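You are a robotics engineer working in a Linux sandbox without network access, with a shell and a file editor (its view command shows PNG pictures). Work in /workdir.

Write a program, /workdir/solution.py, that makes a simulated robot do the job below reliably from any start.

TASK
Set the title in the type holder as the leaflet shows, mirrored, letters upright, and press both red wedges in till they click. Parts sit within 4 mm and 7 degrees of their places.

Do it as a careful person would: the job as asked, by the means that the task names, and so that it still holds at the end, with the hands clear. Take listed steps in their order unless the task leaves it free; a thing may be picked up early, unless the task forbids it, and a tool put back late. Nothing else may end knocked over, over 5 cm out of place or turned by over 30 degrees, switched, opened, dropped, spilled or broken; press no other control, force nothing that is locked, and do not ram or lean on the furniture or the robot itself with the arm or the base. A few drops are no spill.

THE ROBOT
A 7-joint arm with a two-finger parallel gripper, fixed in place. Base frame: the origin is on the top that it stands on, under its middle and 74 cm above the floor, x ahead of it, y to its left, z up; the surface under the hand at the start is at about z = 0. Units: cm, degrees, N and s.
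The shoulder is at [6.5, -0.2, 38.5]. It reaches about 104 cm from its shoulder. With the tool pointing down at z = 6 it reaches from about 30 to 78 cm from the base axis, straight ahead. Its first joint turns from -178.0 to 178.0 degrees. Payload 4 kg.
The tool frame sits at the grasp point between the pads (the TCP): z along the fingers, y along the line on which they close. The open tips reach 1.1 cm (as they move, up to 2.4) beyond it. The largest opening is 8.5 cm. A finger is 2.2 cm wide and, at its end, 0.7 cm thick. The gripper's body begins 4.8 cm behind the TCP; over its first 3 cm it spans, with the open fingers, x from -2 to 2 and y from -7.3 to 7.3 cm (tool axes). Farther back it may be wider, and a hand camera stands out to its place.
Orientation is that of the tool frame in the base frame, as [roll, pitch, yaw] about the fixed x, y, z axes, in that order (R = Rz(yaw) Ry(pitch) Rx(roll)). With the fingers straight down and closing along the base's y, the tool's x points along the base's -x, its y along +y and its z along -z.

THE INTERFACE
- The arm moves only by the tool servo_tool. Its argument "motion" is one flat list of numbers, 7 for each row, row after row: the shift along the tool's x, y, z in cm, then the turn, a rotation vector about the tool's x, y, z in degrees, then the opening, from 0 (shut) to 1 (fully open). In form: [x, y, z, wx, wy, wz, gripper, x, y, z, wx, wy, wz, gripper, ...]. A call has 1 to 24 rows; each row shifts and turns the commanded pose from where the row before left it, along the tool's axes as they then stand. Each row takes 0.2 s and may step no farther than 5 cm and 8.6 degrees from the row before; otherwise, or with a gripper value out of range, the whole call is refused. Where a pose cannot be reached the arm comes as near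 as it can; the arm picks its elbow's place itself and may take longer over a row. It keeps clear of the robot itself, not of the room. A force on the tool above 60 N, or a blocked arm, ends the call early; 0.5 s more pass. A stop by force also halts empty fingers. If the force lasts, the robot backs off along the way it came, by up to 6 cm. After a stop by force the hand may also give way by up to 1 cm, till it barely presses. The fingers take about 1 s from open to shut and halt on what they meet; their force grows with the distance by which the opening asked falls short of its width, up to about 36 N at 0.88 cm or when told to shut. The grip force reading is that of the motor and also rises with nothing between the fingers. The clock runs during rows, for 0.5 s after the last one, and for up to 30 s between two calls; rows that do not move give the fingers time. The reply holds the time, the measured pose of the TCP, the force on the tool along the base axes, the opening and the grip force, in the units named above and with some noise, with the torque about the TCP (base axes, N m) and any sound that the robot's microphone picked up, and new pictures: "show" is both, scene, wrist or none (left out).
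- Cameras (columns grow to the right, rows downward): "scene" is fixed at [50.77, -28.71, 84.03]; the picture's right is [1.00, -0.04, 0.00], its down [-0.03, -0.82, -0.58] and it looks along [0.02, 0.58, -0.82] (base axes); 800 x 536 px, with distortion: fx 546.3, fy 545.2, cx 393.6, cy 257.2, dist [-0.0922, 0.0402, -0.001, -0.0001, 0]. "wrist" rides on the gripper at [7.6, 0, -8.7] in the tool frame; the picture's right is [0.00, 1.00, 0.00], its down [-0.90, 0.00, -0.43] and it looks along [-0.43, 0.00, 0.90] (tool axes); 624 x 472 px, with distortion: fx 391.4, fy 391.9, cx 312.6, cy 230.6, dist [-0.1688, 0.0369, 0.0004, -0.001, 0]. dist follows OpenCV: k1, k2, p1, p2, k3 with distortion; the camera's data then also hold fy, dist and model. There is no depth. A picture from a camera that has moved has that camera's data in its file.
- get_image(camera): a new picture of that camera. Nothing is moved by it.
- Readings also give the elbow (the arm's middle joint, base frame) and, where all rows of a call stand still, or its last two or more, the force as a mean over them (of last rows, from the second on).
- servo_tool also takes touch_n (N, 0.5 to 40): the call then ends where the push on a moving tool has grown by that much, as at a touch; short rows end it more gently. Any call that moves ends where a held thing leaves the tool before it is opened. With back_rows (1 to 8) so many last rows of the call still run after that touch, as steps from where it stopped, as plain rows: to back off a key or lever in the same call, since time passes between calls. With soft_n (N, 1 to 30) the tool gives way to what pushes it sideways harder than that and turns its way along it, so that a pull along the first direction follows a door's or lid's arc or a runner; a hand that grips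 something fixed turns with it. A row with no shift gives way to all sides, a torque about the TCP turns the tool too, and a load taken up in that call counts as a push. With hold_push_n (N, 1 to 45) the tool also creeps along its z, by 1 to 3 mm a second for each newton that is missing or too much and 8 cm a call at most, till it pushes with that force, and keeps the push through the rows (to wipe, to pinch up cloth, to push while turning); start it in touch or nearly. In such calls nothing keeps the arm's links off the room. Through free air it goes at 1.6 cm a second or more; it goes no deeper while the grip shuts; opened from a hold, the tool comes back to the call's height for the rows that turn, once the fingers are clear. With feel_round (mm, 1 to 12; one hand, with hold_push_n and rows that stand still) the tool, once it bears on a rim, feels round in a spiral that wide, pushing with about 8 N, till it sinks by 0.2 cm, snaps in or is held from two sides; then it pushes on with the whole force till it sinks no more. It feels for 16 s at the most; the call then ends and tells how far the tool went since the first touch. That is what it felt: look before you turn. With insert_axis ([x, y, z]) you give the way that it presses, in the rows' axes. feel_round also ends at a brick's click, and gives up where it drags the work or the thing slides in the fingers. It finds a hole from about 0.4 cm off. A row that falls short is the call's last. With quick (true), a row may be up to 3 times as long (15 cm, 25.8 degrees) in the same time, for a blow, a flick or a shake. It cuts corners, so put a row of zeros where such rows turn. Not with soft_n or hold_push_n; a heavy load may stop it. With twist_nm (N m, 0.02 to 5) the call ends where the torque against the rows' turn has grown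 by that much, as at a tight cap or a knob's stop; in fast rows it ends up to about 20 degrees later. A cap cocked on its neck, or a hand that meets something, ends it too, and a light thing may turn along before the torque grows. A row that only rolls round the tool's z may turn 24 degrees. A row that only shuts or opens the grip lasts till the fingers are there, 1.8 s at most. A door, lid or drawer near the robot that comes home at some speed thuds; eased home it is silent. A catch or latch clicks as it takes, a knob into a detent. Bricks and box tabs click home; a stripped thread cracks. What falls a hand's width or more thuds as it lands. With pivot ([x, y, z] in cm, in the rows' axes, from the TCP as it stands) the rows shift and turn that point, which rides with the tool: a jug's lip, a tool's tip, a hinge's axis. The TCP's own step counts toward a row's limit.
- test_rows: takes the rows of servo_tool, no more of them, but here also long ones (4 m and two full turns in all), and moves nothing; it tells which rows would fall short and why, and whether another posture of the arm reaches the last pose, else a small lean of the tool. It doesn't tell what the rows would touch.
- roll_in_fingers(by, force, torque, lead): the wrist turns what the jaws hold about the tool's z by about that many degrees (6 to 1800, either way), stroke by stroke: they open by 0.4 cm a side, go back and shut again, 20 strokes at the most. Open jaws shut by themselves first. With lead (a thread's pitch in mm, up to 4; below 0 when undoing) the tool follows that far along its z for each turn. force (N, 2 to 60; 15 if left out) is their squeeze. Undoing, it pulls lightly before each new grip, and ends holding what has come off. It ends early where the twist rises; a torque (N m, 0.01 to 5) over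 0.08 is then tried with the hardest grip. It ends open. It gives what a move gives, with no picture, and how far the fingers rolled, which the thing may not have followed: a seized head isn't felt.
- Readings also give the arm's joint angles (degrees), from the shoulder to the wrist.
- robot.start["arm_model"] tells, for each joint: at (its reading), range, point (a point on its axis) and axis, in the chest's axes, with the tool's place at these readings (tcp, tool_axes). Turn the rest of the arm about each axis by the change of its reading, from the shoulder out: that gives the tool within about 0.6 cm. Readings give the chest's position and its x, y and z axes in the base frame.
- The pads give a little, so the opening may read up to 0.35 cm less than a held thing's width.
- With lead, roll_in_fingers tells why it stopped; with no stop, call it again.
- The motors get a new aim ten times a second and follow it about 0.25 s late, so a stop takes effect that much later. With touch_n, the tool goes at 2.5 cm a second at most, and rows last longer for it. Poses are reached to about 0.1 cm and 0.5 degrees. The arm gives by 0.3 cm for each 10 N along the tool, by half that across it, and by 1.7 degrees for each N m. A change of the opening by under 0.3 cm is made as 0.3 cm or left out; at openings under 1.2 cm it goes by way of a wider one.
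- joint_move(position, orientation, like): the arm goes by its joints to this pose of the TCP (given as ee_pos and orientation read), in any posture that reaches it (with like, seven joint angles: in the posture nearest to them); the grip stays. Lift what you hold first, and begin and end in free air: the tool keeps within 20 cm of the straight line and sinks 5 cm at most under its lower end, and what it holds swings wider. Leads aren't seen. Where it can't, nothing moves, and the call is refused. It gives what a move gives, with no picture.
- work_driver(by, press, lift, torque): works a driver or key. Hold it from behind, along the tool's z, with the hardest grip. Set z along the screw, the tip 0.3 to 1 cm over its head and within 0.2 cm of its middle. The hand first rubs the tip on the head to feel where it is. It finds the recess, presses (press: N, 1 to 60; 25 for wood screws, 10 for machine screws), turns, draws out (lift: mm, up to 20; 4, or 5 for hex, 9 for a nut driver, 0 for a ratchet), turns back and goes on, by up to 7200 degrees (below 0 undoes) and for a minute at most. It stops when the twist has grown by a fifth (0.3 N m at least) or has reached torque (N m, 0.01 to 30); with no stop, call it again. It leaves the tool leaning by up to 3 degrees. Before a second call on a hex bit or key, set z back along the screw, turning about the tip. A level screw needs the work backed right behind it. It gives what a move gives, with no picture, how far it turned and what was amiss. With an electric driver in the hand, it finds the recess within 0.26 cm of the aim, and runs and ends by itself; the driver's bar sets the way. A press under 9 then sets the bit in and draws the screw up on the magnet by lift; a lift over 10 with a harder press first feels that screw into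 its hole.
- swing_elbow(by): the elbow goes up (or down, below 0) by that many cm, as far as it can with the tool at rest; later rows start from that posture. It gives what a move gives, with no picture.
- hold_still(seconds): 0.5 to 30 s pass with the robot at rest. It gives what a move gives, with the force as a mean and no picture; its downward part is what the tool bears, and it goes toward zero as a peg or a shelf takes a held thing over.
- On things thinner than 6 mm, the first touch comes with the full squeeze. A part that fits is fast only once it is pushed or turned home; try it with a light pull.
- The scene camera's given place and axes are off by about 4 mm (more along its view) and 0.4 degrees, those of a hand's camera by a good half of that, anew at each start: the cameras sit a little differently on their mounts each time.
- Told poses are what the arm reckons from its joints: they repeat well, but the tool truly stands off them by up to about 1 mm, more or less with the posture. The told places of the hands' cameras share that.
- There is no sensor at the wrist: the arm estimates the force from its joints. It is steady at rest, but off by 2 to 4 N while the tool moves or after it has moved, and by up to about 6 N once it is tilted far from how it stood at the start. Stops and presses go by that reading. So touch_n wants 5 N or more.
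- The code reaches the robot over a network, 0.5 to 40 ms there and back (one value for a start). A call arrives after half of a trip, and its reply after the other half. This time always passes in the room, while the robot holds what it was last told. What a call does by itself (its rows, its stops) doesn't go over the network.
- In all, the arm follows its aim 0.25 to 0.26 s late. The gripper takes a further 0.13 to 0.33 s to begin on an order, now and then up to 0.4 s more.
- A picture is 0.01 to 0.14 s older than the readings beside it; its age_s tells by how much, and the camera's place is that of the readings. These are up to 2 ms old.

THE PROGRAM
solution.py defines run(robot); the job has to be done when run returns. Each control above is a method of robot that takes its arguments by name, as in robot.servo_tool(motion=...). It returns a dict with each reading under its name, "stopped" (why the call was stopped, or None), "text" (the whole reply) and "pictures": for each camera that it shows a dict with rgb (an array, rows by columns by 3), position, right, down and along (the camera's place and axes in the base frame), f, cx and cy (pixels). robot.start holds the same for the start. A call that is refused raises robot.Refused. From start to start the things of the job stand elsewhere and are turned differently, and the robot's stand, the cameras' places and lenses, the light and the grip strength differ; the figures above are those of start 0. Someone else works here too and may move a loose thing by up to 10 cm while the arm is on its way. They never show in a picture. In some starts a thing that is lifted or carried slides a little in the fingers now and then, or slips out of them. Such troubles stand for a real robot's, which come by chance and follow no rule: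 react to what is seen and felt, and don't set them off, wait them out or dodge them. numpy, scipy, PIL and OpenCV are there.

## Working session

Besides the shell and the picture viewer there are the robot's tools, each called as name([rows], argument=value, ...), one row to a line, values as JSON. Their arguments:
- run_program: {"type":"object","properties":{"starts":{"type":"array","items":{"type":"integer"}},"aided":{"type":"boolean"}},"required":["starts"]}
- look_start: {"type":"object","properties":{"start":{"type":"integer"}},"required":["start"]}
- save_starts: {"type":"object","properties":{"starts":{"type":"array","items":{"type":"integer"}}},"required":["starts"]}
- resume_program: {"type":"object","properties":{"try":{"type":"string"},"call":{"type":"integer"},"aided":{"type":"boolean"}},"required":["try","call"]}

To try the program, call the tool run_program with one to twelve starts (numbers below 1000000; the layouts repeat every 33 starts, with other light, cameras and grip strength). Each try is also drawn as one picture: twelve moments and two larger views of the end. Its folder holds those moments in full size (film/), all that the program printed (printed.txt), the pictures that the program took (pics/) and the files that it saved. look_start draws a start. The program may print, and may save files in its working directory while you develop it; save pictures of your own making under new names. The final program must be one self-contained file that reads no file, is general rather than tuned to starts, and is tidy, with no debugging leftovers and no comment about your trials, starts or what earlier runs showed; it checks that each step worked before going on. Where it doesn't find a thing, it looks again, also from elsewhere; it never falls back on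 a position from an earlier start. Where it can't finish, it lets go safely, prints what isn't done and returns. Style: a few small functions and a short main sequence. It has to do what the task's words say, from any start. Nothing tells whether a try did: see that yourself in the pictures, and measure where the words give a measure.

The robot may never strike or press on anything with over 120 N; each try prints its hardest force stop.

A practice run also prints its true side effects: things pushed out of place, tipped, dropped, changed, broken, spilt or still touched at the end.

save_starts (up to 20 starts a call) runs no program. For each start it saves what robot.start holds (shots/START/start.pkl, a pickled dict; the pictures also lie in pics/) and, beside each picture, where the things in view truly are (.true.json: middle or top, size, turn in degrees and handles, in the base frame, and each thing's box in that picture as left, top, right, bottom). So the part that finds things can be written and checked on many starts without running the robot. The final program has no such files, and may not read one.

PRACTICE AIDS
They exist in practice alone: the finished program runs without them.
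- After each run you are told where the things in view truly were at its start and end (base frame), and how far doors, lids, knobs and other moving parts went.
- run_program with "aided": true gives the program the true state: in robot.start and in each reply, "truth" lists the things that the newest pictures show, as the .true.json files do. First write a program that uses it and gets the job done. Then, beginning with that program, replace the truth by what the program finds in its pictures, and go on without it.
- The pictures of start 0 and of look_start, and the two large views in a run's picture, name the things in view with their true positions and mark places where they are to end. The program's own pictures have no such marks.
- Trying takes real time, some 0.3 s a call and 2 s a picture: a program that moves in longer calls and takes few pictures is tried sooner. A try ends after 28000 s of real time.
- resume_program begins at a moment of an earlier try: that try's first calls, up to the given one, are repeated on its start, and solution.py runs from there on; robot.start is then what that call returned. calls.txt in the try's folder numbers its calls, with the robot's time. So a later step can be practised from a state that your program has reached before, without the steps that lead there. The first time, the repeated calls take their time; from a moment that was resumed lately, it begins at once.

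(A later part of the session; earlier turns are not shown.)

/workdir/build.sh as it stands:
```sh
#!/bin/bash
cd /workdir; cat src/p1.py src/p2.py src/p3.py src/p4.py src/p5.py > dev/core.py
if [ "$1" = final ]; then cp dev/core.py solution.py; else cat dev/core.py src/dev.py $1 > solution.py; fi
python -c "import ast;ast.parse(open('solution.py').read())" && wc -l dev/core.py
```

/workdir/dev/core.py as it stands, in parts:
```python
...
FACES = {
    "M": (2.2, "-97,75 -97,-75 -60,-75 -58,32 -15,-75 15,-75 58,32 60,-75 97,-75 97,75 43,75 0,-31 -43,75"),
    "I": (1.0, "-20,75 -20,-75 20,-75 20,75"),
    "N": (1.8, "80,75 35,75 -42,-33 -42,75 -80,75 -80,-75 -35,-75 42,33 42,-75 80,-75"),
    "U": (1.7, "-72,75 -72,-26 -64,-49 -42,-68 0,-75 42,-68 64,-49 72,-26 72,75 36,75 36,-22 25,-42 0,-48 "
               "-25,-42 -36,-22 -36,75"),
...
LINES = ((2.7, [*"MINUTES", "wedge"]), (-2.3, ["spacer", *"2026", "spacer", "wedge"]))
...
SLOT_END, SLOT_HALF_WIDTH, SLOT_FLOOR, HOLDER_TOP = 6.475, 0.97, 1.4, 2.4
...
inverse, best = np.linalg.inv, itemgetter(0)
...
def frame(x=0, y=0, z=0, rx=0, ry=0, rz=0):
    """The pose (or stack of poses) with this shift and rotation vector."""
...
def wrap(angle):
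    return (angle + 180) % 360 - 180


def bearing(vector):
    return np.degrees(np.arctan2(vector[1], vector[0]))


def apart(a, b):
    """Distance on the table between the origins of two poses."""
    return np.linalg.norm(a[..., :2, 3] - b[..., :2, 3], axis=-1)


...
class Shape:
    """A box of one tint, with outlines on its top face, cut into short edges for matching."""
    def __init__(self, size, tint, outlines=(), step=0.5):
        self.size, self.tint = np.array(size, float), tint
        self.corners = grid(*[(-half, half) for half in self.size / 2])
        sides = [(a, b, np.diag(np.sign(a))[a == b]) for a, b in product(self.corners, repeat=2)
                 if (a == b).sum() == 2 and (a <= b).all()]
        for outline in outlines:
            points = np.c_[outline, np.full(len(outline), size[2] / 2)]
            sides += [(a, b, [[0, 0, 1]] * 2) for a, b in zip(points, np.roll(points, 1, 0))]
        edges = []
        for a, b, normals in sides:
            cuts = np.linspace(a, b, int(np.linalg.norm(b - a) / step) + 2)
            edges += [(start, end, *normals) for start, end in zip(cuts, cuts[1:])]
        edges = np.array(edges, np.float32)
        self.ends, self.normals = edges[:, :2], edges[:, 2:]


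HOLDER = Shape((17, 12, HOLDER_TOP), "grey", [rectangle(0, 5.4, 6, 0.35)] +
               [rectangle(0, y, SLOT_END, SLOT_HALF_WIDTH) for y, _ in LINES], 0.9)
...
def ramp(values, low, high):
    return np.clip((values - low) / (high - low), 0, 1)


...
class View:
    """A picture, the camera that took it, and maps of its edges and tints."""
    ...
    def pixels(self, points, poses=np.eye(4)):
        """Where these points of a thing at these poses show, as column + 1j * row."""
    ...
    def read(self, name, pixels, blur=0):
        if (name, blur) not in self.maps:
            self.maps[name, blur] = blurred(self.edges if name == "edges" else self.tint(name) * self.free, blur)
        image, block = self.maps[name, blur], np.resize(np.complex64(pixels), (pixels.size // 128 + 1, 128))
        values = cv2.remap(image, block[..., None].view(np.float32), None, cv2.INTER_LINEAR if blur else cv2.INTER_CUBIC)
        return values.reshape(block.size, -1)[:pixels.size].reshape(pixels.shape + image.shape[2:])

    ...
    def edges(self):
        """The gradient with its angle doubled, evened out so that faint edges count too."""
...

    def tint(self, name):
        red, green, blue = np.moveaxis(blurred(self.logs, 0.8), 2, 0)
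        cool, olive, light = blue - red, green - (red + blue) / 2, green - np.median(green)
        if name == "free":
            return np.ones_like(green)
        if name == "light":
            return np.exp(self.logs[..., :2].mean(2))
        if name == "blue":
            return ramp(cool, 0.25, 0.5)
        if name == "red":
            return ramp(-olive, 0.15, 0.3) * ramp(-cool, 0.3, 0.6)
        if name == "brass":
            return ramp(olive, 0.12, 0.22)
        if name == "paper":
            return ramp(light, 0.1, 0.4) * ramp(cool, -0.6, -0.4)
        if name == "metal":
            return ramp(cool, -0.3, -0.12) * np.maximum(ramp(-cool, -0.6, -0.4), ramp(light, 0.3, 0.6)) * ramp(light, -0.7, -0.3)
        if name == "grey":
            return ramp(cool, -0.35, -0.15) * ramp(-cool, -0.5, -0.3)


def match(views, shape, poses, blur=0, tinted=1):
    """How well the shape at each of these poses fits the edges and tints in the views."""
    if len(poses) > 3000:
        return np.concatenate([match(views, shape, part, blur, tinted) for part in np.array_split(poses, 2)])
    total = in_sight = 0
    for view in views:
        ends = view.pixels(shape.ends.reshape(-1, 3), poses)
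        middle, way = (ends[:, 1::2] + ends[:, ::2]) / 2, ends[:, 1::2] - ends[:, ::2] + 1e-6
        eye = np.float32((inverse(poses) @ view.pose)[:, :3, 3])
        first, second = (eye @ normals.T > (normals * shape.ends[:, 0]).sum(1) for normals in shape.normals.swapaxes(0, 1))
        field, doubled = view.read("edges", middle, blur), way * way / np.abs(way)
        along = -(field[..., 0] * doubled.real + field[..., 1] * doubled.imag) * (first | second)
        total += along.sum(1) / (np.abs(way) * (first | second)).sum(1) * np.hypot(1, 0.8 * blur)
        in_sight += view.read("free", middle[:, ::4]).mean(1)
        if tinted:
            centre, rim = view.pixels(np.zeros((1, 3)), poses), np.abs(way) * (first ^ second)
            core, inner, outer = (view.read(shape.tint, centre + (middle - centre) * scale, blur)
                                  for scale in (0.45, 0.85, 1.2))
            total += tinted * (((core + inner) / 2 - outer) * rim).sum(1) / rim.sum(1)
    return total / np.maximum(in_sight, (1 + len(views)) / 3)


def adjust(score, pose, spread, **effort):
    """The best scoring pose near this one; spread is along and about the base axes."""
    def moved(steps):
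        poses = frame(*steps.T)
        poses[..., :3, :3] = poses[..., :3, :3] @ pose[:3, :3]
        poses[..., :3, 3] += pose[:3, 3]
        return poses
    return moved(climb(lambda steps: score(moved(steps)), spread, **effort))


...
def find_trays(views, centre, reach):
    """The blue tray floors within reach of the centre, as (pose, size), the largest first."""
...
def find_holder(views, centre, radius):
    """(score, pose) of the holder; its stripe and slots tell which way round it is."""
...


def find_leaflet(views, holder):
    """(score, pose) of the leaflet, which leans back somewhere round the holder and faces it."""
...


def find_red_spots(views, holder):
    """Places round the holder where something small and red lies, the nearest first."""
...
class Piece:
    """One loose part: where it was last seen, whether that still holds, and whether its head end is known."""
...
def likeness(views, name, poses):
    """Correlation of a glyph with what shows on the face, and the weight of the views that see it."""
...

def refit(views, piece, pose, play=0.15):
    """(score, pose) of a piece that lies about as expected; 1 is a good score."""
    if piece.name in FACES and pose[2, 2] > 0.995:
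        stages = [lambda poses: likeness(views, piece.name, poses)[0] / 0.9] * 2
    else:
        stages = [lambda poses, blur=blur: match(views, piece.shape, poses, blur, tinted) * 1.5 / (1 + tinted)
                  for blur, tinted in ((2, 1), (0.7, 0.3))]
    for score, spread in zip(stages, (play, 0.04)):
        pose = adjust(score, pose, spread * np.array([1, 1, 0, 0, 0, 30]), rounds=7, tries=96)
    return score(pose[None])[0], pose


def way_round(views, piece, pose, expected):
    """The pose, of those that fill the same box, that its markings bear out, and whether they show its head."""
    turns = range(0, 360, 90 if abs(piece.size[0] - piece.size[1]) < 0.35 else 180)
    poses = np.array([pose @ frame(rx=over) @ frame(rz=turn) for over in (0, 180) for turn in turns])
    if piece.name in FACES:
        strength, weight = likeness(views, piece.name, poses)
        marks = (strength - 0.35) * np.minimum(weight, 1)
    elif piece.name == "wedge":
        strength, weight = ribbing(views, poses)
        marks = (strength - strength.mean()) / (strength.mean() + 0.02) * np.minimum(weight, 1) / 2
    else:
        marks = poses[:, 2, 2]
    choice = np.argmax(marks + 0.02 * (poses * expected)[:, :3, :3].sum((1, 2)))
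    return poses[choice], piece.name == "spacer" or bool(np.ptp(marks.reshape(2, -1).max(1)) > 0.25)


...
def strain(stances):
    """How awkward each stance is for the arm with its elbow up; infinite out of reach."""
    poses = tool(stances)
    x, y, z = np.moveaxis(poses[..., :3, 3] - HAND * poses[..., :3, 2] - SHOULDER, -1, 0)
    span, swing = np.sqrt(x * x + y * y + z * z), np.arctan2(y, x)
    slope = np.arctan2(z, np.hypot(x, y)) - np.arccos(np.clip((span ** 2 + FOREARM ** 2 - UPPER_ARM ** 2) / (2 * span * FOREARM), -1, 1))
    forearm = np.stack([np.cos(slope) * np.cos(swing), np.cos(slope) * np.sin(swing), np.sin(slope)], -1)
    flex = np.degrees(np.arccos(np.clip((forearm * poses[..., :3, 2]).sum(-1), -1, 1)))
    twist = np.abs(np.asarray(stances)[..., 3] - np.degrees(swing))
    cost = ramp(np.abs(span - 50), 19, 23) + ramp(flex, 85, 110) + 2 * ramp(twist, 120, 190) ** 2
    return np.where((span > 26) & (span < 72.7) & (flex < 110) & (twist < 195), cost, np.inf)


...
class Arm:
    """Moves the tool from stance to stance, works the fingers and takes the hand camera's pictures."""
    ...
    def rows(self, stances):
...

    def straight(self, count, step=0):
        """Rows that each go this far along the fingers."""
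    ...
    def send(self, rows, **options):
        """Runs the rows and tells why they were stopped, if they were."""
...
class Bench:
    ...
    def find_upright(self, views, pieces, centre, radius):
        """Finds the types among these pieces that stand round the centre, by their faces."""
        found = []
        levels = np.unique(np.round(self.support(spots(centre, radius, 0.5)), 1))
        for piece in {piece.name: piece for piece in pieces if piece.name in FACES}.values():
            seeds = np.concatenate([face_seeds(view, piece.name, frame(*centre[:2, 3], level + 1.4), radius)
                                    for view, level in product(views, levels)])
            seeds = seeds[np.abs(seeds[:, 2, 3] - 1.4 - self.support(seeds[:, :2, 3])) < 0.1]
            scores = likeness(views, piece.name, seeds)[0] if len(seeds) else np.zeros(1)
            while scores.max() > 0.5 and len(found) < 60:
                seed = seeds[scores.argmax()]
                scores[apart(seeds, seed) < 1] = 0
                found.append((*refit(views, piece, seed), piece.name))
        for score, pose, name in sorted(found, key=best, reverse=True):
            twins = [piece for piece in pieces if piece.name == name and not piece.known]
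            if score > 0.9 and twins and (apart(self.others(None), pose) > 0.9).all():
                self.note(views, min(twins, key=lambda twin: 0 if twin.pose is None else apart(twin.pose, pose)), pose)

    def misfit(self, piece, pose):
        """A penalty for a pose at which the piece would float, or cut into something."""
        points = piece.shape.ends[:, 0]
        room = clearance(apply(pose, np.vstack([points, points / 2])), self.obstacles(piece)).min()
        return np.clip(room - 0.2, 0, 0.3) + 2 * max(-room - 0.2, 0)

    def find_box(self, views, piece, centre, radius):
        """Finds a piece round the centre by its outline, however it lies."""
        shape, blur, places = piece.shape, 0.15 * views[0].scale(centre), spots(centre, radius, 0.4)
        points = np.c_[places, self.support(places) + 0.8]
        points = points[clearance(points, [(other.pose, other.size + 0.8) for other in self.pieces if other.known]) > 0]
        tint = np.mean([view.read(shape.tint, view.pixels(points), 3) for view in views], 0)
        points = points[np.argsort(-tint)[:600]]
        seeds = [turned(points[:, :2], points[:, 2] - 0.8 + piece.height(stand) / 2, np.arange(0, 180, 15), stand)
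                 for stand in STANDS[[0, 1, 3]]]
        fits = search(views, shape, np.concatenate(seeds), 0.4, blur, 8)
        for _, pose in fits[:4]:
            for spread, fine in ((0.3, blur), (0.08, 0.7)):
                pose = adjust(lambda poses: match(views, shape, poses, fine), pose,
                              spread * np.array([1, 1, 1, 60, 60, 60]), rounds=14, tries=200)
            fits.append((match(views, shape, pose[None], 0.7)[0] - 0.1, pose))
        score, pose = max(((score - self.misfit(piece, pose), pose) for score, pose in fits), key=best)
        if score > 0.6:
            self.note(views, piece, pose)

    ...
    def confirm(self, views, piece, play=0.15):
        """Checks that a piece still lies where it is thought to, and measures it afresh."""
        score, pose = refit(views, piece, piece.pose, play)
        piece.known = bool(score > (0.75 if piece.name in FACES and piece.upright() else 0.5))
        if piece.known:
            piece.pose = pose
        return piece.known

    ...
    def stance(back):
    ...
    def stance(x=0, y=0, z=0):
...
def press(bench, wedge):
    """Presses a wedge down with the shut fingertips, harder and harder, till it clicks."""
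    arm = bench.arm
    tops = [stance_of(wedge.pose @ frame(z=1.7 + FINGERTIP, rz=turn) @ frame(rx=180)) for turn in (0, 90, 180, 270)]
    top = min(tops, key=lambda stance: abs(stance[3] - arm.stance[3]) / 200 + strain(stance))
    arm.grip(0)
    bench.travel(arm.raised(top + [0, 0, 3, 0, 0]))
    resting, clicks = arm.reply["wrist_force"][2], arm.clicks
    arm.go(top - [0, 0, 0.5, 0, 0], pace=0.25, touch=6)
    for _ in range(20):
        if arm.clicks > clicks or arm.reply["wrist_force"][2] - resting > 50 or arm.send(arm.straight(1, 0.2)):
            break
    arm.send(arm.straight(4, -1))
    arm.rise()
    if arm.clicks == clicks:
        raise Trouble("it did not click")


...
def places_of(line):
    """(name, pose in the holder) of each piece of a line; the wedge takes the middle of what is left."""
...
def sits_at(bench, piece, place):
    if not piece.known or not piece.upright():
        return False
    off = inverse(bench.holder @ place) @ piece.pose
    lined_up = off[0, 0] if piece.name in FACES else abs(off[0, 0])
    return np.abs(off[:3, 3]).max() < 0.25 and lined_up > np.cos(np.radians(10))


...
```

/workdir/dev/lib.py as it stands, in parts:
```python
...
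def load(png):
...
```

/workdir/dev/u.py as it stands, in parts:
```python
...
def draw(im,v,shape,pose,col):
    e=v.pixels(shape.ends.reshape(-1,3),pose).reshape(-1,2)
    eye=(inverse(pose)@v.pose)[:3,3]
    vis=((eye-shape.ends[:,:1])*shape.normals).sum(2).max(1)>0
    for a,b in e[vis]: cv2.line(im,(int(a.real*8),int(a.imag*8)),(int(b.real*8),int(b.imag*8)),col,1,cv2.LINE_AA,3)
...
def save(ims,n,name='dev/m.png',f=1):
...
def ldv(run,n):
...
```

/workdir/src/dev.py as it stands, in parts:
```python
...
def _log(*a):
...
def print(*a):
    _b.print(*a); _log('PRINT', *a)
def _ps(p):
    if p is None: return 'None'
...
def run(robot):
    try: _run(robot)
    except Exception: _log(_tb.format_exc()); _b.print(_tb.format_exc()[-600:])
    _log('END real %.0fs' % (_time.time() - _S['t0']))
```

```bash
cd /workdir; ls -d runs/014*; cut -c1-200 runs/014*/log.txt; ls runs/014*/pics | grep png | tail -4
```

```text
runs/014_start1
[ 444 v0] start [51.75, 17.49, 7.31] [179.9, -0.1, 118.2] [1.7, -1.0, 0.4] [0.09, 0.12, -0.05] None [([51.6, 17.5, 3.2], -60.0, 0)]
[ 444 v0] 0 [51.78, 17.51, 7.3] [179.9, -0.1, 118.2] [1.0, -1.2, 3.5] [0.04, 0.15, -0.04] None [([51.6, 17.5, 3.2], -60.0, 1)]
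[ 445 v0] 1 [51.79, 17.53, 7.3] [179.8, 0.0, 118.2] [0.7, -2.1, 7.3] [0.1, 0.18, -0.01] None [([51.6, 17.5, 3.2], -60.0, 1)]
[ 446 v0] 2 [51.82, 17.56, 7.29] [179.8, 0.0, 118.2] [-0.3, -2.6, 11.2] [0.07, 0.22, 0.01] None [([51.6, 17.5, 3.2], -60.0, 1)]
[ 447 v0] 3 [51.86, 17.56, 7.28] [179.7, -0.1, 118.3] [-0.9, -2.1, 14.8] [0.08, 0.24, 0.0] None [([51.6, 17.5, 3.2], -60.0, 2)]
[ 447 v0] 4 [51.95, 17.59, 7.27] [179.7, -0.1, 118.3] [-1.0, -2.3, 18.1] [0.12, 0.27, 0.02] None [([51.7, 17.5, 3.2], -60.0, 5)]
[ 448 v0] 5 [51.99, 17.61, 7.25] [179.7, -0.1, 118.3] [-1.4, -3.1, 20.3] [0.1, 0.28, 0.05] None [([51.7, 17.5, 3.2], -60.0, 6)]
[ 449 v0] 6 [51.98, 17.63, 7.24] [179.6, -0.1, 118.4] [-2.4, -2.3, 24.2] [0.05, 0.31, 0.04] None [([51.7, 17.6, 3.2], -60.0, 6)]
[ 450 v0] 7 [51.99, 17.63, 7.24] [179.6, -0.1, 118.4] [-3.6, -2.9, 28.2] [0.03, 0.35, 0.05] None [([51.7, 17.6, 3.2], -60.0, 6)]
[ 450 v0] 8 [51.99, 17.63, 7.24] [179.7, -0.1, 118.4] [-4.7, -3.4, 32.3] [0.02, 0.41, 0.05] None [([51.7, 17.6, 3.2], -60.0, 6)]
[ 451 v0] 9 [51.98, 17.64, 7.23] [179.6, 0.0, 118.4] [-4.9, -3.9, 35.9] [-0.02, 0.39, 0.05] None [([51.7, 17.6, 3.2], -60.0, 6)]
[ 452 v0] 10 [52.0, 17.62, 7.21] [179.7, 0.0, 118.5] [-6.9, -4.3, 40.2] [-0.03, 0.46, 0.08] None [([51.7, 17.6, 3.2], -60.0, 6)]
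[ 452 v0] 11 [52.01, 17.62, 7.2] [179.7, 0.0, 118.5] [-8.0, -4.8, 44.3] [-0.04, 0.52, 0.1] None [([51.7, 17.6, 3.2], -59.0, 6)]
[ 453 v0] 12 [52.0, 17.62, 7.2] [179.6, 0.0, 118.5] [-8.3, -5.4, 47.9] [-0.08, 0.51, 0.08] None [([51.7, 17.6, 3.2], -60.0, 6)]
[ 454 v0] 13 [52.01, 17.63, 7.2] [179.8, 0.0, 118.5] [-10.4, -5.6, 52.1] [-0.1, 0.58, 0.09] None [([51.7, 17.6, 3.2], -59.0, 6)]
[ 456 v0] wait [52.01, 17.64, 7.2] [179.8, 0.0, 118.5] [-10.3, -5.5, 52.3] [-0.1, 0.58, 0.07] None [([51.7, 17.6, 3.2], -59.0, 6)]
295_scene.png
295_wrist.png
297_scene.png
297_wrist.png
```

```bash
cd /workdir && cat > dev/x_press.py <<'E'
def run(robot):
    arm=Arm(robot); arm.opening=0; _S['bench']=type('B',(),{'arm':arm})
    def rep(tag):
        r=arm.reply; w=[(t['centre'],t['yaw'],t['tilt']) for t in r.get('truth') or [] if 'wedge' in t['name'] and t['centre'][2]>3]
        _log(tag,r['ee_pos'],r['orientation'],r['wrist_force'],r.get('heard'),w)
    rep('start'); top=arm.stance.copy()
    for i in range(14):
        arm.send(arm.rows([np.r_[top[:2],arm.stance[2]-.2,top[3:]]])); rep(i)
        if arm.clicks: break
E
./build.sh dev/x_press.py
```

```text
1116 dev/core.py
```

resume_program(try="013_start1", call=248, aided=true)

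```text
start 1: the program ran to its end; ended at 449 s after 7 calls; force stops 0; side effects: gild key1 is still touched; picture: runs/015_start1/film.png
truly, at the start (base frame, cm): type holder middle [52.2, 11.2, 1.2], turned -59.0 degrees; letter m type middle [34.3, 5.7, 1.9], turned 48.0 degrees; letter i type middle [38.8, 1.4, 1.9], turned 51.0 degrees; letter n type middle [39.6, -6.7, 1.9], turned 48.0 degrees; letter u type middle [35.1, -2.4, 1.9], turned 49.0 degrees; letter t type middle [27.1, -1.8, 1.9], turned 51.0 degrees; letter e type middle [36.0, -10.4, 1.9], turned 42.0 degrees; letter s type middle [30.7, 1.9, 1.9], turned 42.0 degrees; spacer block middle [60.6, 32.8, 1.8], turned 49.0 degrees; figure two type middle [64.3, 36.5, 1.9], turned 51.0 degrees; figure zero type middle [65.9, 20.4, 1.9], turned 49.0 degrees; figure two type middle [65.1, 28.5, 1.9], turned 48.0 degrees; figure six type middle [57.0, 29.1, 1.9], turned 40.0 degrees; spacer block middle [68.7, 32.2, 1.8], turned 40.0 degrees; locking wedge middle [77.0, 35.4, 0.7], turned 80.0 degrees; locking wedge middle [73.2, 27.9, 2.2], turned 46.0 degrees
truly, at the end (base frame, cm): type holder middle [52.2, 11.2, 1.2], turned -59.0 degrees; letter m type middle [57.2, 8.0, 2.8], turned -59.0 degrees; letter i type middle [56.4, 9.4, 2.8], turned -59.0 degrees; letter n type middle [55.6, 10.6, 2.8], turned -60.0 degrees; letter u type middle [54.8, 12.2, 2.8], turned -60.0 degrees; letter t type middle [53.9, 13.6, 2.8], turned -60.0 degrees; letter e type middle [53.1, 14.9, 2.8], turned -60.0 degrees; letter s type middle [52.4, 16.2, 2.8], turned -60.0 degrees; spacer block middle [60.6, 32.8, 1.8], turned 49.0 degrees; figure two type middle [64.3,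 36.5, 1.9], turned 51.0 degrees; figure zero type middle [65.9, 20.4, 1.9], turned 49.0 degrees; figure two type middle [65.1, 28.5, 1.9], turned 48.0 degrees; figure six type middle [57.0, 29.1, 1.9], turned 40.0 degrees; spacer block middle [68.7, 32.2, 1.8], turned 40.0 degrees; locking wedge middle [77.0, 35.4, 0.7], turned 80.0 degrees; locking wedge middle [51.6, 17.5, 3.1], turned -60.0 degrees
```

```bash
cd /workdir; cut -c1-200 runs/015*/log.txt
```

```text
[ 444 v0] start [51.75, 17.49, 7.31] [179.9, -0.1, 118.2] [1.7, -1.0, 0.4] None [([51.6, 17.5, 3.2], -60.0, 0)]
[ 444 v0] 0 [51.78, 17.51, 7.3] [179.9, -0.1, 118.2] [1.0, -1.2, 3.5] None [([51.6, 17.5, 3.2], -60.0, 1)]
[ 445 v0] 1 [51.8, 17.5, 7.29] [-180.0, -0.4, 118.2] [1.3, -1.6, 6.9] None [([51.6, 17.5, 3.2], -60.0, 1)]
[ 446 v0] 2 [51.81, 17.55, 7.29] [-179.8, 0.0, 118.2] [0.6, -1.3, 10.2] None [([51.6, 17.5, 3.2], -60.0, 1)]
[ 446 v0] 3 [51.79, 17.54, 7.28] [179.8, 0.0, 118.3] [0.3, -1.2, 13.5] None [([51.6, 17.5, 3.2], -60.0, 1)]
[ 447 v0] 4 [51.82, 17.54, 7.27] [179.8, 0.0, 118.3] [-0.4, -1.5, 17.3] None [([51.6, 17.5, 3.2], -60.0, 1)]
[ 448 v0] 5 [51.83, 17.51, 7.26] [179.8, -0.3, 118.0] [0.1, -0.9, 20.1] None [([51.6, 17.5, 3.2], -60.0, 1)]
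[ 449 v0] send heard snap F[-0.5, -2.1, 23.0] 
[ 449 v0] 6 [51.77, 17.53, 7.16] [179.8, -0.1, 118.0] [-0.5, -2.1, 23.0] snap [([51.6, 17.5, 3.1], -60.0, 0)]
```

```bash
cd /workdir && python - <<'E'
p='src/p5.py'; s=open(p).read()
s=s.replace("""        if arm.clicks > clicks or arm.reply["wrist_force"][2] - resting > 50 or arm.send(arm.straight(1, 0.2)):
            break
""","""        deeper = arm.rows([np.r_[top[:2], arm.stance[2] - 0.2, top[3:]]])  # also undoes the arm's sideways sag
        if arm.clicks > clicks or arm.reply["wrist_force"][2] - resting > 50 or arm.send(deeper):
            break
""")
open(p,'w').write(s)
E
./build.sh; cat > dev/t1.py <<'E'
exec(open('dev/core.py').read()); exec(open('dev/u.py').read())
def sides(views,shape,pose):
    out=[]
    for view in views:
        eye=(inverse(pose)@view.pose)[:3,3]
        for a,b in product(shape.corners,repeat=2):
            if (a==b).sum()==2 and (a<=b).all():
                n=np.diag(np.sign(a))[a==b]; f=(n@(eye-a))>0
                if f[0]^f[1]:
                    px=view.pixels(np.linspace(a,b,8)[1:-1],pose); way=px[-1]-px[0]; d=way*way/abs(way)**2
                    if view.read('free',px).mean()<.5: continue
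                    fld=view.read('edges',px,.7); out.append(-(fld[:,0]*d.real+fld[:,1]*d.imag).mean()*1.15)
    return np.array(out)
S=Piece('spacer');W=Piece('wedge'); ims=[]
cases=[('013_start0',(8,9,10),frame(47.42,14.18,3.3,rz=30)@frame(rx=-90),S,'F'),('013_start0',(76,77,78),frame(49.74,15.1,3.65,rz=30),S,'F'),('013_start0',(80,81,82),frame(44.16,18.74,3.65,rz=119),S,'F'),('013_start0',(69,70,71),frame(59.61,20.96,3.3,rz=29)@frame(rx=-90),S,'F'),
('013_start0',(11,12,13),frame(58.28,43.18,1.75,rz=56),S,'T'),('013_start1',(11,12,13),frame(60.69,32.76,1.75,rz=49),S,'T'),('013_start2',(11,12,13),frame(67.9,14.45,1.75,rz=33),S,'T'),
('013_start1',(91,92,93),frame(52.75,5.75,2.65,rz=-59.5),S,'slot'),('013_start1',(91,92,93),frame(48.55,12.95,2.65,rz=-59.5),S,'slot'),('013_start2',(83,84,85),frame(54.9,-1.7,2.65,rz=125),S,'slot'),('013_start1',(47,48,49),frame(51.62,17.5,3.2,rz=-60),W,'slot')]
for run,ns,p,P,tag in cases:
    V=[ldv(run,n) for n in ns]; sc,q=refit(V,P,p,.05); e=sides(V,P.shape,q)
    print(tag,'%.2f e%.2f'%(match(V,P.shape,q[None],.7)[0],match(V,P.shape,q[None],.7,0)[0]),np.percentile(e,[20,35,50]),np.sort(e).round(1))
    for v in V:
        im=v.picture['rgb'].copy(); c=v.pixels(np.zeros((1,3)),q)[0]
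        ims.append(cv2.resize(cv2.getRectSubPix(im,(100,100),(float(c.real),float(c.imag))),None,fx=1.5,fy=1.5,interpolation=cv2.INTER_CUBIC))
save(ims,9)
E
python dev/t1.py
```

```text
1117 dev/core.py
F 0.68 e0.25 [-0.09 -0.01  0.01] [-0.1 -0.1 -0.1 -0.1 -0.1 -0.1 -0.   0.   0.   0.   0.   0.8  0.8  1.   1.   1.   1.1  1.1]
F 0.63 e0.29 [-0.04 -0.02  0.01] [-0.3 -0.1 -0.1 -0.  -0.  -0.  -0.  -0.   0.   0.   0.   0.   0.   0.6  0.9  0.9  0.9  1.1]
F 0.64 e0.25 [-0.04  0.01  0.03] [-0.1 -0.1 -0.1 -0.   0.   0.   0.   0.   0.1  0.1  0.1  0.2  0.9  1.1  1.1]
F 0.60 e0.27 [-0.01  0.01  0.04] [-0.1 -0.1 -0.  -0.  -0.   0.   0.   0.   0.1  0.3  0.3  0.3  0.3  0.9  0.9  1. ]
T 1.39 e0.66 [0.27 0.32 0.45] [0.  0.2 0.2 0.3 0.3 0.3 0.3 0.4 0.4 0.5 0.6 0.6 0.9 1.  1.1 1.1 1.1 1.1]
T 0.86 e0.64 [0.27 0.3  0.45] [0.  0.1 0.2 0.3 0.3 0.3 0.3 0.3 0.4 0.5 0.5 0.6 0.9 1.  1.  1.  1.1 1.1]
T 1.07 e0.62 [0.2  0.31 0.4 ] [0.1 0.1 0.1 0.2 0.2 0.3 0.3 0.3 0.4 0.4 0.5 0.5 1.  1.  1.  1.  1.  1.1]
slot 0.55 e0.53 [0.18 0.29 0.4 ] [0.1 0.1 0.1 0.2 0.2 0.2 0.3 0.4 0.4 0.4 0.4 0.5 0.6 0.6 0.6 1.  1.1 1.1]
slot 0.53 e0.47 [-0.11  0.18  0.45] [-0.3 -0.3 -0.2 -0.1 -0.1  0.1  0.2  0.3  0.4  0.5  0.7  0.7  0.8  0.8  0.9  1.   1.   1.1]
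slot 0.62 e0.46 [0.01 0.34 0.49] [-0.2 -0.1 -0.1 -0.   0.   0.2  0.3  0.4  0.5  0.5  0.5  0.6  0.6  0.7  0.8  0.9  0.9  1. ]
slot 0.95 e0.29 [-0.05  0.04  0.27] [-0.2 -0.1 -0.1 -0.1  0.   0.   0.   0.1  0.3  0.3  0.4  0.5  0.6  0.6  0.6  0.7  0.7  0.9]
```

View /workdir/dev/m.png

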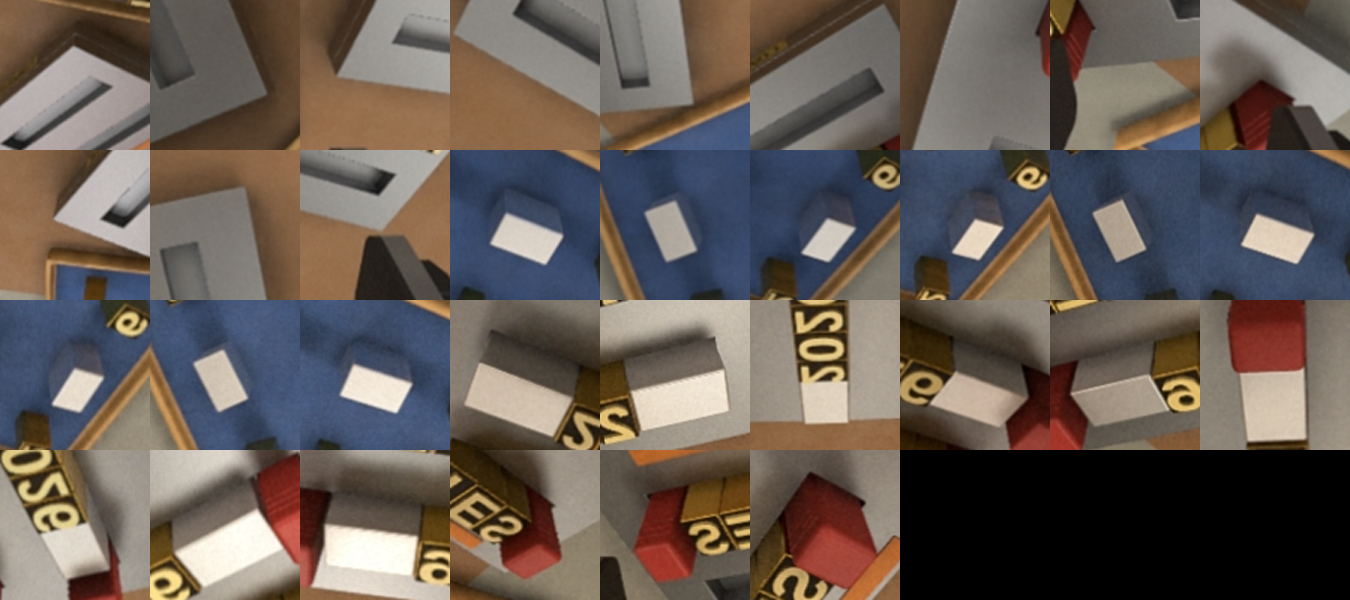

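```bash
cd /workdir && cat > dev/t1.py <<'E'
exec(open('dev/core.py').read()); exec(open('dev/u.py').read())
ims=[]
for run,n in (('013_start0',41),('013_start2',46)):
    v=ldv(run,n); im=v.picture['rgb'].copy(); H=ldv(run,n-1).d['holder']
    im[v.free==0]//=2; draw(im,v,HOLDER,H,(0,255,0)); ims.append(im)
    px=v.pixels(HOLDER.ends[:,0],H); print(match([v],HOLDER,H[None],.7,0),v.read('free',px).mean())
save(ims,2)
E
python dev/t1.py
```

```text
[0.3] 0.51626015
[0.32] 0.3173
```

View /workdir/dev/m.png

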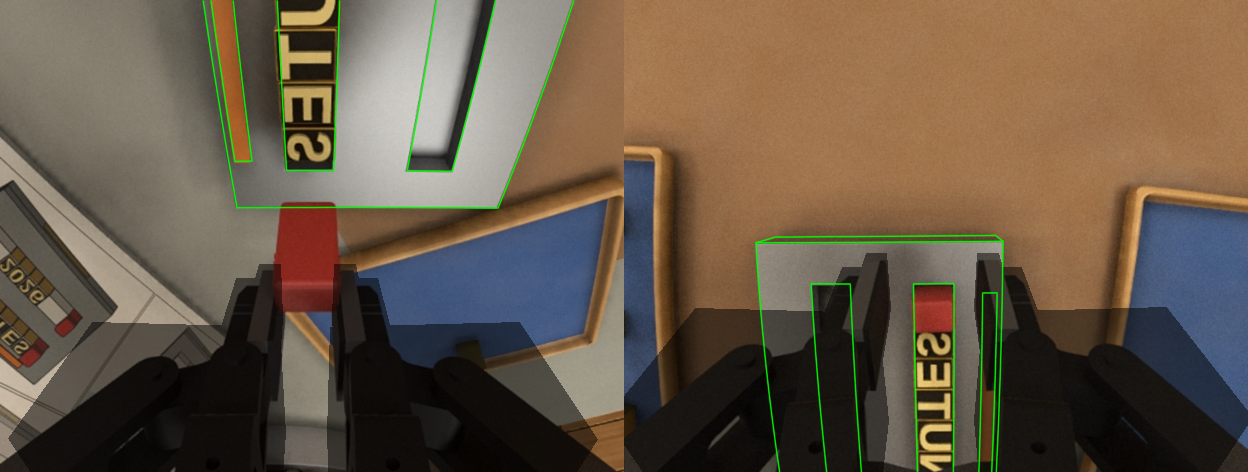

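```bash
cd /workdir && python - <<'E'
p='src/p1.py'; s=open(p).read()
a=s.index("def match("); b=s.index("def adjust(")
s=s[:a]+'''def match(views, shape, poses, blur=0, tinted=1):
    """How well the shape at each of these poses fits the edges and tints in the views."""
    if len(poses) > 3000:
        return np.concatenate([match(views, shape, part, blur, tinted) for part in np.array_split(poses, 2)])
    total = in_sight = 0
    for view in views:
        ends = view.pixels(shape.ends.reshape(-1, 3), poses)
        middle, way = (ends[:, 1::2] + ends[:, ::2]) / 2, ends[:, 1::2] - ends[:, ::2] + 1e-6
        eye = np.float32((inverse(poses) @ view.pose)[:, :3, 3])
        first, second = (eye @ normals.T > (normals * shape.ends[:, 0]).sum(1) for normals in shape.normals)
        length, rim = np.abs(way) * (first | second) + 1e-6, np.abs(way) * (first ^ second) + 1e-6
        field, doubled = view.read("edges", middle, blur), way / way.conj()
        along = -(field[..., 0] * doubled.real + field[..., 1] * doubled.imag) * np.hypot(1, 0.8 * blur)
        total += np.average(along, 1, length)
        in_sight += np.average(view.read("free", middle, 0.7), 1, length)
        if tinted:
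            centre = view.pixels(np.zeros((1, 3)), poses)
            core, inner, outer = (view.read(shape.tint, centre + (middle - centre) * scale, blur)
                                  for scale in (0.45, 0.85, 1.2))
            total += tinted * shape.vivid * np.average((core + inner) / 2 - outer, 1, rim)
    return total / np.maximum(in_sight, 0.45 * len(views))


'''+s[b:]
s=s.replace("self.ends, self.normals = edges[:, :2], edges[:, 2:]","self.ends, self.normals = edges[:, :2], edges[:, 2:].swapaxes(0, 1)")
s=s.replace("self.size, self.tint = np.array(size, float), tint","self.size, self.tint, self.vivid = np.array(size, float), tint, 0.15 if tint == \"metal\" else 1")
open(p,'w').write(s)

p='src/p2.py'; s=open(p).read()
a=s.index("def refit("); b=s.index("def way_round(")
s=s[:a]+'''def refit(views, piece, pose, play=0.15):
    """(score, pose) of a piece that lies about as expected; 1 is a good score."""
    upright = pose[2, 2] > 0.995
    if upright and piece.name in FACES:
        stages = [lambda poses: likeness(views, piece.name, poses)[0] / 0.9] * 2
    else:
        shape, shift = piece.shape, np.eye(4)
        if upright and abs(pose[2, 3] - piece.size[2] / 2 - SLOT_FLOOR) < 0.3:  # in a slot only its top shows
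            shape, shift = Shape((*piece.size[:2], 0.4), shape.tint), frame(z=piece.size[2] / 2 - 0.2)
        stages = [lambda poses, blur=blur, tinted=tinted: match(views, shape, poses @ shift, blur, tinted) / 0.65
                  for blur, tinted in ((2, 0.7), (0.7, 0.3))]
    for score, spread in zip(stages, (play, 0.04)):
        pose = adjust(score, pose, spread * np.array([1, 1, 0, 0, 0, 30]), rounds=7, tries=96)
    return score(pose[None])[0], pose


'''+s[b:]
open(p,'w').write(s)

p='src/p3.py'; s=open(p).read()
s=s.replace("""    flex = np.degrees(np.arccos(np.clip((forearm * poses[..., :3, 2]).sum(-1), -1, 1)))
""","""    flex = np.degrees(np.arccos(np.clip((forearm * poses[..., :3, 2]).sum(-1), -1, 1)))
    folded_back = poses[..., 2, 2] > forearm[..., 2] - 0.05
""")
s=s.replace("+ 2 * ramp(twist, 120, 190) ** 2","+ 2 * ramp(twist, 120, 190) ** 2 + folded_back * ramp(-flex, -45, -25)")
open(p,'w').write(s)

p='src/p4.py'; s=open(p).read()
s=s.replace("if score > 0.9 and twins","if score > 0.82 and twins")
s=s.replace("return np.clip(room - 0.2, 0, 0.3) + 2 * max(-room - 0.2, 0)","return np.clip(room - 0.2, 0, 0.2) if room > -0.3 else np.inf")
s=s.replace("""        tint = np.mean([view.read(shape.tint, view.pixels(points), 3) for view in views], 0)
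        points = points[np.argsort(-tint)[:600]]
""","""        tint, detail = (np.mean([view.read(name, view.pixels(points), spread * blur) for view in views], 0)
                        for name, spread in ((shape.tint, 1.5), ("detail", 5)))
        points = points[np.argsort(-(tint + 0.2) * detail)[:800]]
""")
s=s.replace("        if score > 0.6:\n            self.note","        if score > 0.4 + 0.25 * shape.vivid:\n            self.note")
s=s.replace("(0.75 if piece.name in FACES and piece.upright() else 0.5)","0.7")
open(p,'w').write(s)
p='src/p1.py'; s=open(p).read()
s=s.replace("""        if name == "light":""","""        if name == "detail":
            return np.hypot(*np.moveaxis(self.edges, 2, 0))
        if name == "light":""")
open(p,'w').write(s)
p='src/p5.py'; s=open(p).read()
s=s.replace("""    lined_up = off[0, 0] if piece.name in FACES else abs(off[0, 0])
    return np.abs(off[:3, 3]).max() < 0.25 and lined_up > np.cos(np.radians(10))""","""    lined_up = off[0, 0] > np.cos(np.radians(8)) if piece.name in FACES else abs(off[0, 0]) > 0.9
    return np.abs(off[:3, 3]).max() < 0.25 and lined_up""")
open(p,'w').write(s)
E
sed -i 's/vis=((eye-shape.ends\[:,:1\])\*shape.normals)/vis=((eye-shape.ends[:,:1])*shape.normals.swapaxes(0,1))/' dev/u.py
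./build.sh; cat > dev/t1.py <<'E'
exec(open('dev/core.py').read()); exec(open('dev/u.py').read())
S=Piece('spacer');W=Piece('wedge')
print('holder',[round(float(match([ldv(r,n)],HOLDER,ldv(r,n-1).d['holder'][None],.7,0)[0]),2) for r,n in (('013_start0',41),('013_start2',46),('013_start2',31),('013_start2',85))])
for r,n in (('013_start0',41),('013_start2',46),('013_start2',31)):
    v=ldv(r,n); out=[]
    for i in range(8):
        a=i*.8; H=v.d['holder']@frame(3*np.cos(a),3*np.sin(a),rz=(i%3-1)*4); pose=H
        for blur, spread in ((2, 0.1), (0, 0.03)):
            pose = adjust(lambda poses: match([v], HOLDER, poses, blur, 0) - apart(poses, H) ** 2,pose, spread * np.array([1, 1, 0, 0, 0, 6]), rounds=8)
        out.append(match([v],HOLDER,pose[None],.7,0)[0])
    print('moved',np.array(out))
for r,ns,tag in (('013_start1',(91,92,93),''),('013_start1',(47,48,49),''),('013_start1',(53,54,55),''),('013_start2',(83,84,85),''),('013_start2',(47,48,49),''),('013_start0',(43,44,45),''),('013_start1',(46,),''),('013_start1',(58,),''),('013_start1',(78,),''),('013_start1',(90,),''),('013_start2',(52,),''),('013_start2',(67,),''),('013_start2',(46,),''),('013_start0',(42,),'')):
    V=[ldv(r,n) for n in ns]; H=V[0].d['holder']; out=[]
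    for name,pl in places_of(LINES[0])+places_of(LINES[1]):
        if name in('wedge','spacer'):
            there=any(name in t['name'] and np.hypot(*(t['centre'][:2]-(H@pl)[:2,3]))<.5 for t in V[-1].d['truth'])
            sc,q=refit(V,Piece(name),H@pl); out.append('%s%s %.2f(%.2f)'%(name[0],'+' if there else '-',sc,apart(q,H@pl)))
    print(r,ns,*out)
E
python dev/t1.py
```

```text
1126 dev/core.py
holder [0.45, 0.48, 0.76, 0.52]
moved [0.16 0.07 0.1  0.14 0.51 0.09 0.05 0.05]
moved [0.08 0.1  0.24 0.08 0.22 0.09 0.12 0.12]
moved [0.69 0.17 0.11 0.14 0.61 0.09 0.01 0.16]
013_start1 (91, 92, 93) w+ 0.85(0.05) s+ 0.83(0.06) s+ 0.78(0.08) w+ 1.04(0.11)
013_start1 (47, 48, 49) w+ 0.78(0.08) s- 0.38(0.50) s- 0.33(0.49) w- 0.27(1.48)
013_start1 (53, 54, 55) w+ 0.81(0.11) s- 0.45(0.51) s- 0.31(0.47) w- 0.16(0.20)
013_start2 (83, 84, 85) w+ 0.82(0.05) s+ 0.77(0.06) s+ 0.73(0.04) w+ 0.98(0.07)
013_start2 (47, 48, 49) w+ 0.91(0.07) s- 0.31(0.39) s- 0.30(0.26) w- 0.26(0.66)
013_start0 (43, 44, 45) w+ 1.07(0.06) s- 0.23(0.61) s- 0.23(0.64) w- 0.21(0.93)
013_start1 (46,) w+ 1.49(0.12) s- 0.32(0.41) s- 0.54(0.43) w- 0.34(0.94)
013_start1 (58,) w+ 0.00(0.13) s+ 1.18(0.02) s- 0.77(0.22) w- 0.43(0.46)
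013_start1 (78,) w+ 1.15(0.06) s+ 1.38(0.01) s+ 0.65(0.18) w- 0.50(0.47)
013_start1 (90,) w+ 1.13(0.05) s+ 0.00(0.10) s+ 1.28(0.02) w+ 1.38(0.09)
013_start2 (52,) w+ 0.00(0.10) s+ 1.03(0.04) s- 0.77(0.11) w- 0.30(1.03)
013_start2 (67,) w+ 1.38(0.03) s+ 1.40(0.07) s+ 1.04(0.10) w- 0.57(0.26)
013_start2 (46,) w+ 1.19(0.07) s- 0.00(0.03) s- 0.00(0.47) w- 0.48(0.73)
013_start0 (42,) w+ 1.39(0.08) s- 0.00(0.21) s- 0.47(0.59) w- 0.58(0.70)
```

```bash
cd /workdir && sed -i 's#tinted) / 0.65#tinted) / 0.58#' src/p2.py && cat > dev/x_drop.py <<'E'
_LIMIT = 1400
_R = np.random.default_rng(int(_time.time() * 1000) % 2**31)
_send = Arm.send
_D = dict(n=0, per={})
def _dsend(arm, rows, **o):
    b = _S['bench']; rows = np.array(rows)
    if arm.held is not None and not o and len(rows) > 5 and _D['n'] < 8 and _D['per'].get(id(b.busy), 0) < 1 and _R.random() < .5:
        k = len(rows) - 3 if _R.random() < .35 else _R.integers(0, 3) if _R.random() < .3 else _R.integers(0, len(rows) - 2)
        rows[k:, 6] = (arm.reply['grip_width'] + 1) / 8.5; rows = np.vstack([rows[:k + 4], [0, 0, 0, 0, 0, 0, rows[-1, 6]]])[:24]
        _D['n'] += 1; _D['per'][id(b.busy)] = 1
        _send(arm, rows); _log('INJECTED', b.busy.name, k, arm.stance.round(1))
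        _send(arm, arm.straight(1)); _send(arm, arm.straight(2)); _log('still held?')
        return None
    return _send(arm, rows, **o)
Arm.send = _dsend
E
python - <<'E'
p='/workdir/src/dev.py'; s=open(p).read()
s=s.replace("    _b.print(*a); _log('PRINT', *a)","    _log('PRINT', *a)\n    if 'Not done' in a[0]: _b.print(*a)")
s=s.replace("_b.print(_tb.format_exc()[-600:])","_b.print(_tb.format_exc()[-200:])")
open(p,'w').write(s)
E
./build.sh dev/x_drop.py; cat > dev/s2.py <<'E'
exec(open('dev/core.py').read());exec(open('dev/u.py').read())
for k in range(int(sys.argv[1]),int(sys.argv[2])):
    s=pickle.load(open(f'shots/{k}/start.pkl','rb'));v=View(s['pictures']['scene'])
    H=json.load(open(f'shots/{k}/pics/000_scene.true.json'))['things'][0]
    T=find_trays([v],frame(40),70)[:2]
    if len(T)<2: print(k,'trays',end=' | '); continue
    sc,h=find_holder([v],(T[0][0]+T[1][0])/2,18); sl,l=find_leaflet([v],h)
    ax=frame(*((T[0][0]+T[1][0])/2)[:3,3],rz=bearing(l[:,0]))
    print(k,'%.2f %.1f %.0f l%.2f'%(sc,np.hypot(*(h[:2,3]-H['centre'][:2])),wrap(bearing(h[:,0])-H['yaw']),sl),(inverse(ax)@l)[:2,3].round(),len(find_red_spots([v],h)),end=' | ')
E
python dev/s2.py 0 36
```

```text
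1126 dev/core.py
0 1.24 0.5 0 l1.05 [-3. 25.] 2 | 1 1.31 0.8 -1 l1.14 [ 1. 24.] 2 | 2 1.26 0.2 1 l0.93 [-1. 24.] 2 | 3 1.29 1.1 0 l0.96 [ 1. 24.] 2 | 4 1.03 0.4 -0 l0.99 [ 4. 23.] 2 | 5 1.62 0.3 -0 l0.81 [ 3. 23.] 2 | 6 1.09 0.7 -0 l1.16 [-4. 23.] 2 | 7 1.16 2.0 -0 l0.85 [-2. 23.] 2 | 8 1.19 0.5 0 l1.05 [ 0. 23.] 2 | 9 1.27 0.5 0 l1.19 [ 7. 22.] 2 | 10 1.19 0.6 0 l0.96 [ 1. 23.] 2 | 11 1.14 0.6 -1 l1.17 [ 6. 22.] 2 | 12 1.26 1.8 -0 l1.08 [ 3. 24.] 3 | 13 1.36 1.3 0 l1.02 [-2. 24.] 2 | 14 1.21 0.6 -0 l1.09 [ 8. 25.] 2 | 15 1.18 1.2 0 l1.09 [ 1. 23.] 2 | 16 1.05 2.0 -1 l1.01 [-0. 24.] 2 | 17 1.27 0.7 0 l0.98 [-3. 23.] 2 | 18 1.08 0.7 -0 l0.84 [ 1. 23.] 2 | 19 1.24 1.4 -0 l0.80 [-4. 22.] 2 | 20 1.25 0.6 0 l1.05 [ 8. 21.] 2 | 21 1.08 0.6 0 l1.00 [ 9. 24.] 2 | 22 1.38 0.4 1 l1.01 [-3. 23.] 2 | 23 1.27 1.4 1 l0.93 [ 1. 24.] 2 | 24 1.49 0.8 -0 l1.13 [-1. 23.] 2 | 25 1.02 1.4 -1 l1.09 [ 1. 23.] 2 | 26 1.33 1.0 0 l1.13 [ 2. 25.] 4 | 27 1.15 0.8 0 l1.15 [ 5. 23.] 2 | 28 trays | 29 1.40 0.8 -0 l1.10 [ 6. 21.] 2 | 30 1.37 0.3 -0 l0.91 [-0. 23.] 2 | 31 0.92 3.4 1 l1.00 [-1. 24.] 2 | 32 1.21 1.7 -0 l1.15 [-1. 23.] 2 | 33 1.20 1.2 1 l1.22 [-3. 25.] 2 | 34 1.29 0.7 -1 l1.06 [ 1. 24.] 2 | 35 1.12 0.8 0 l1.09 [-1. 24.] 2 | 
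```

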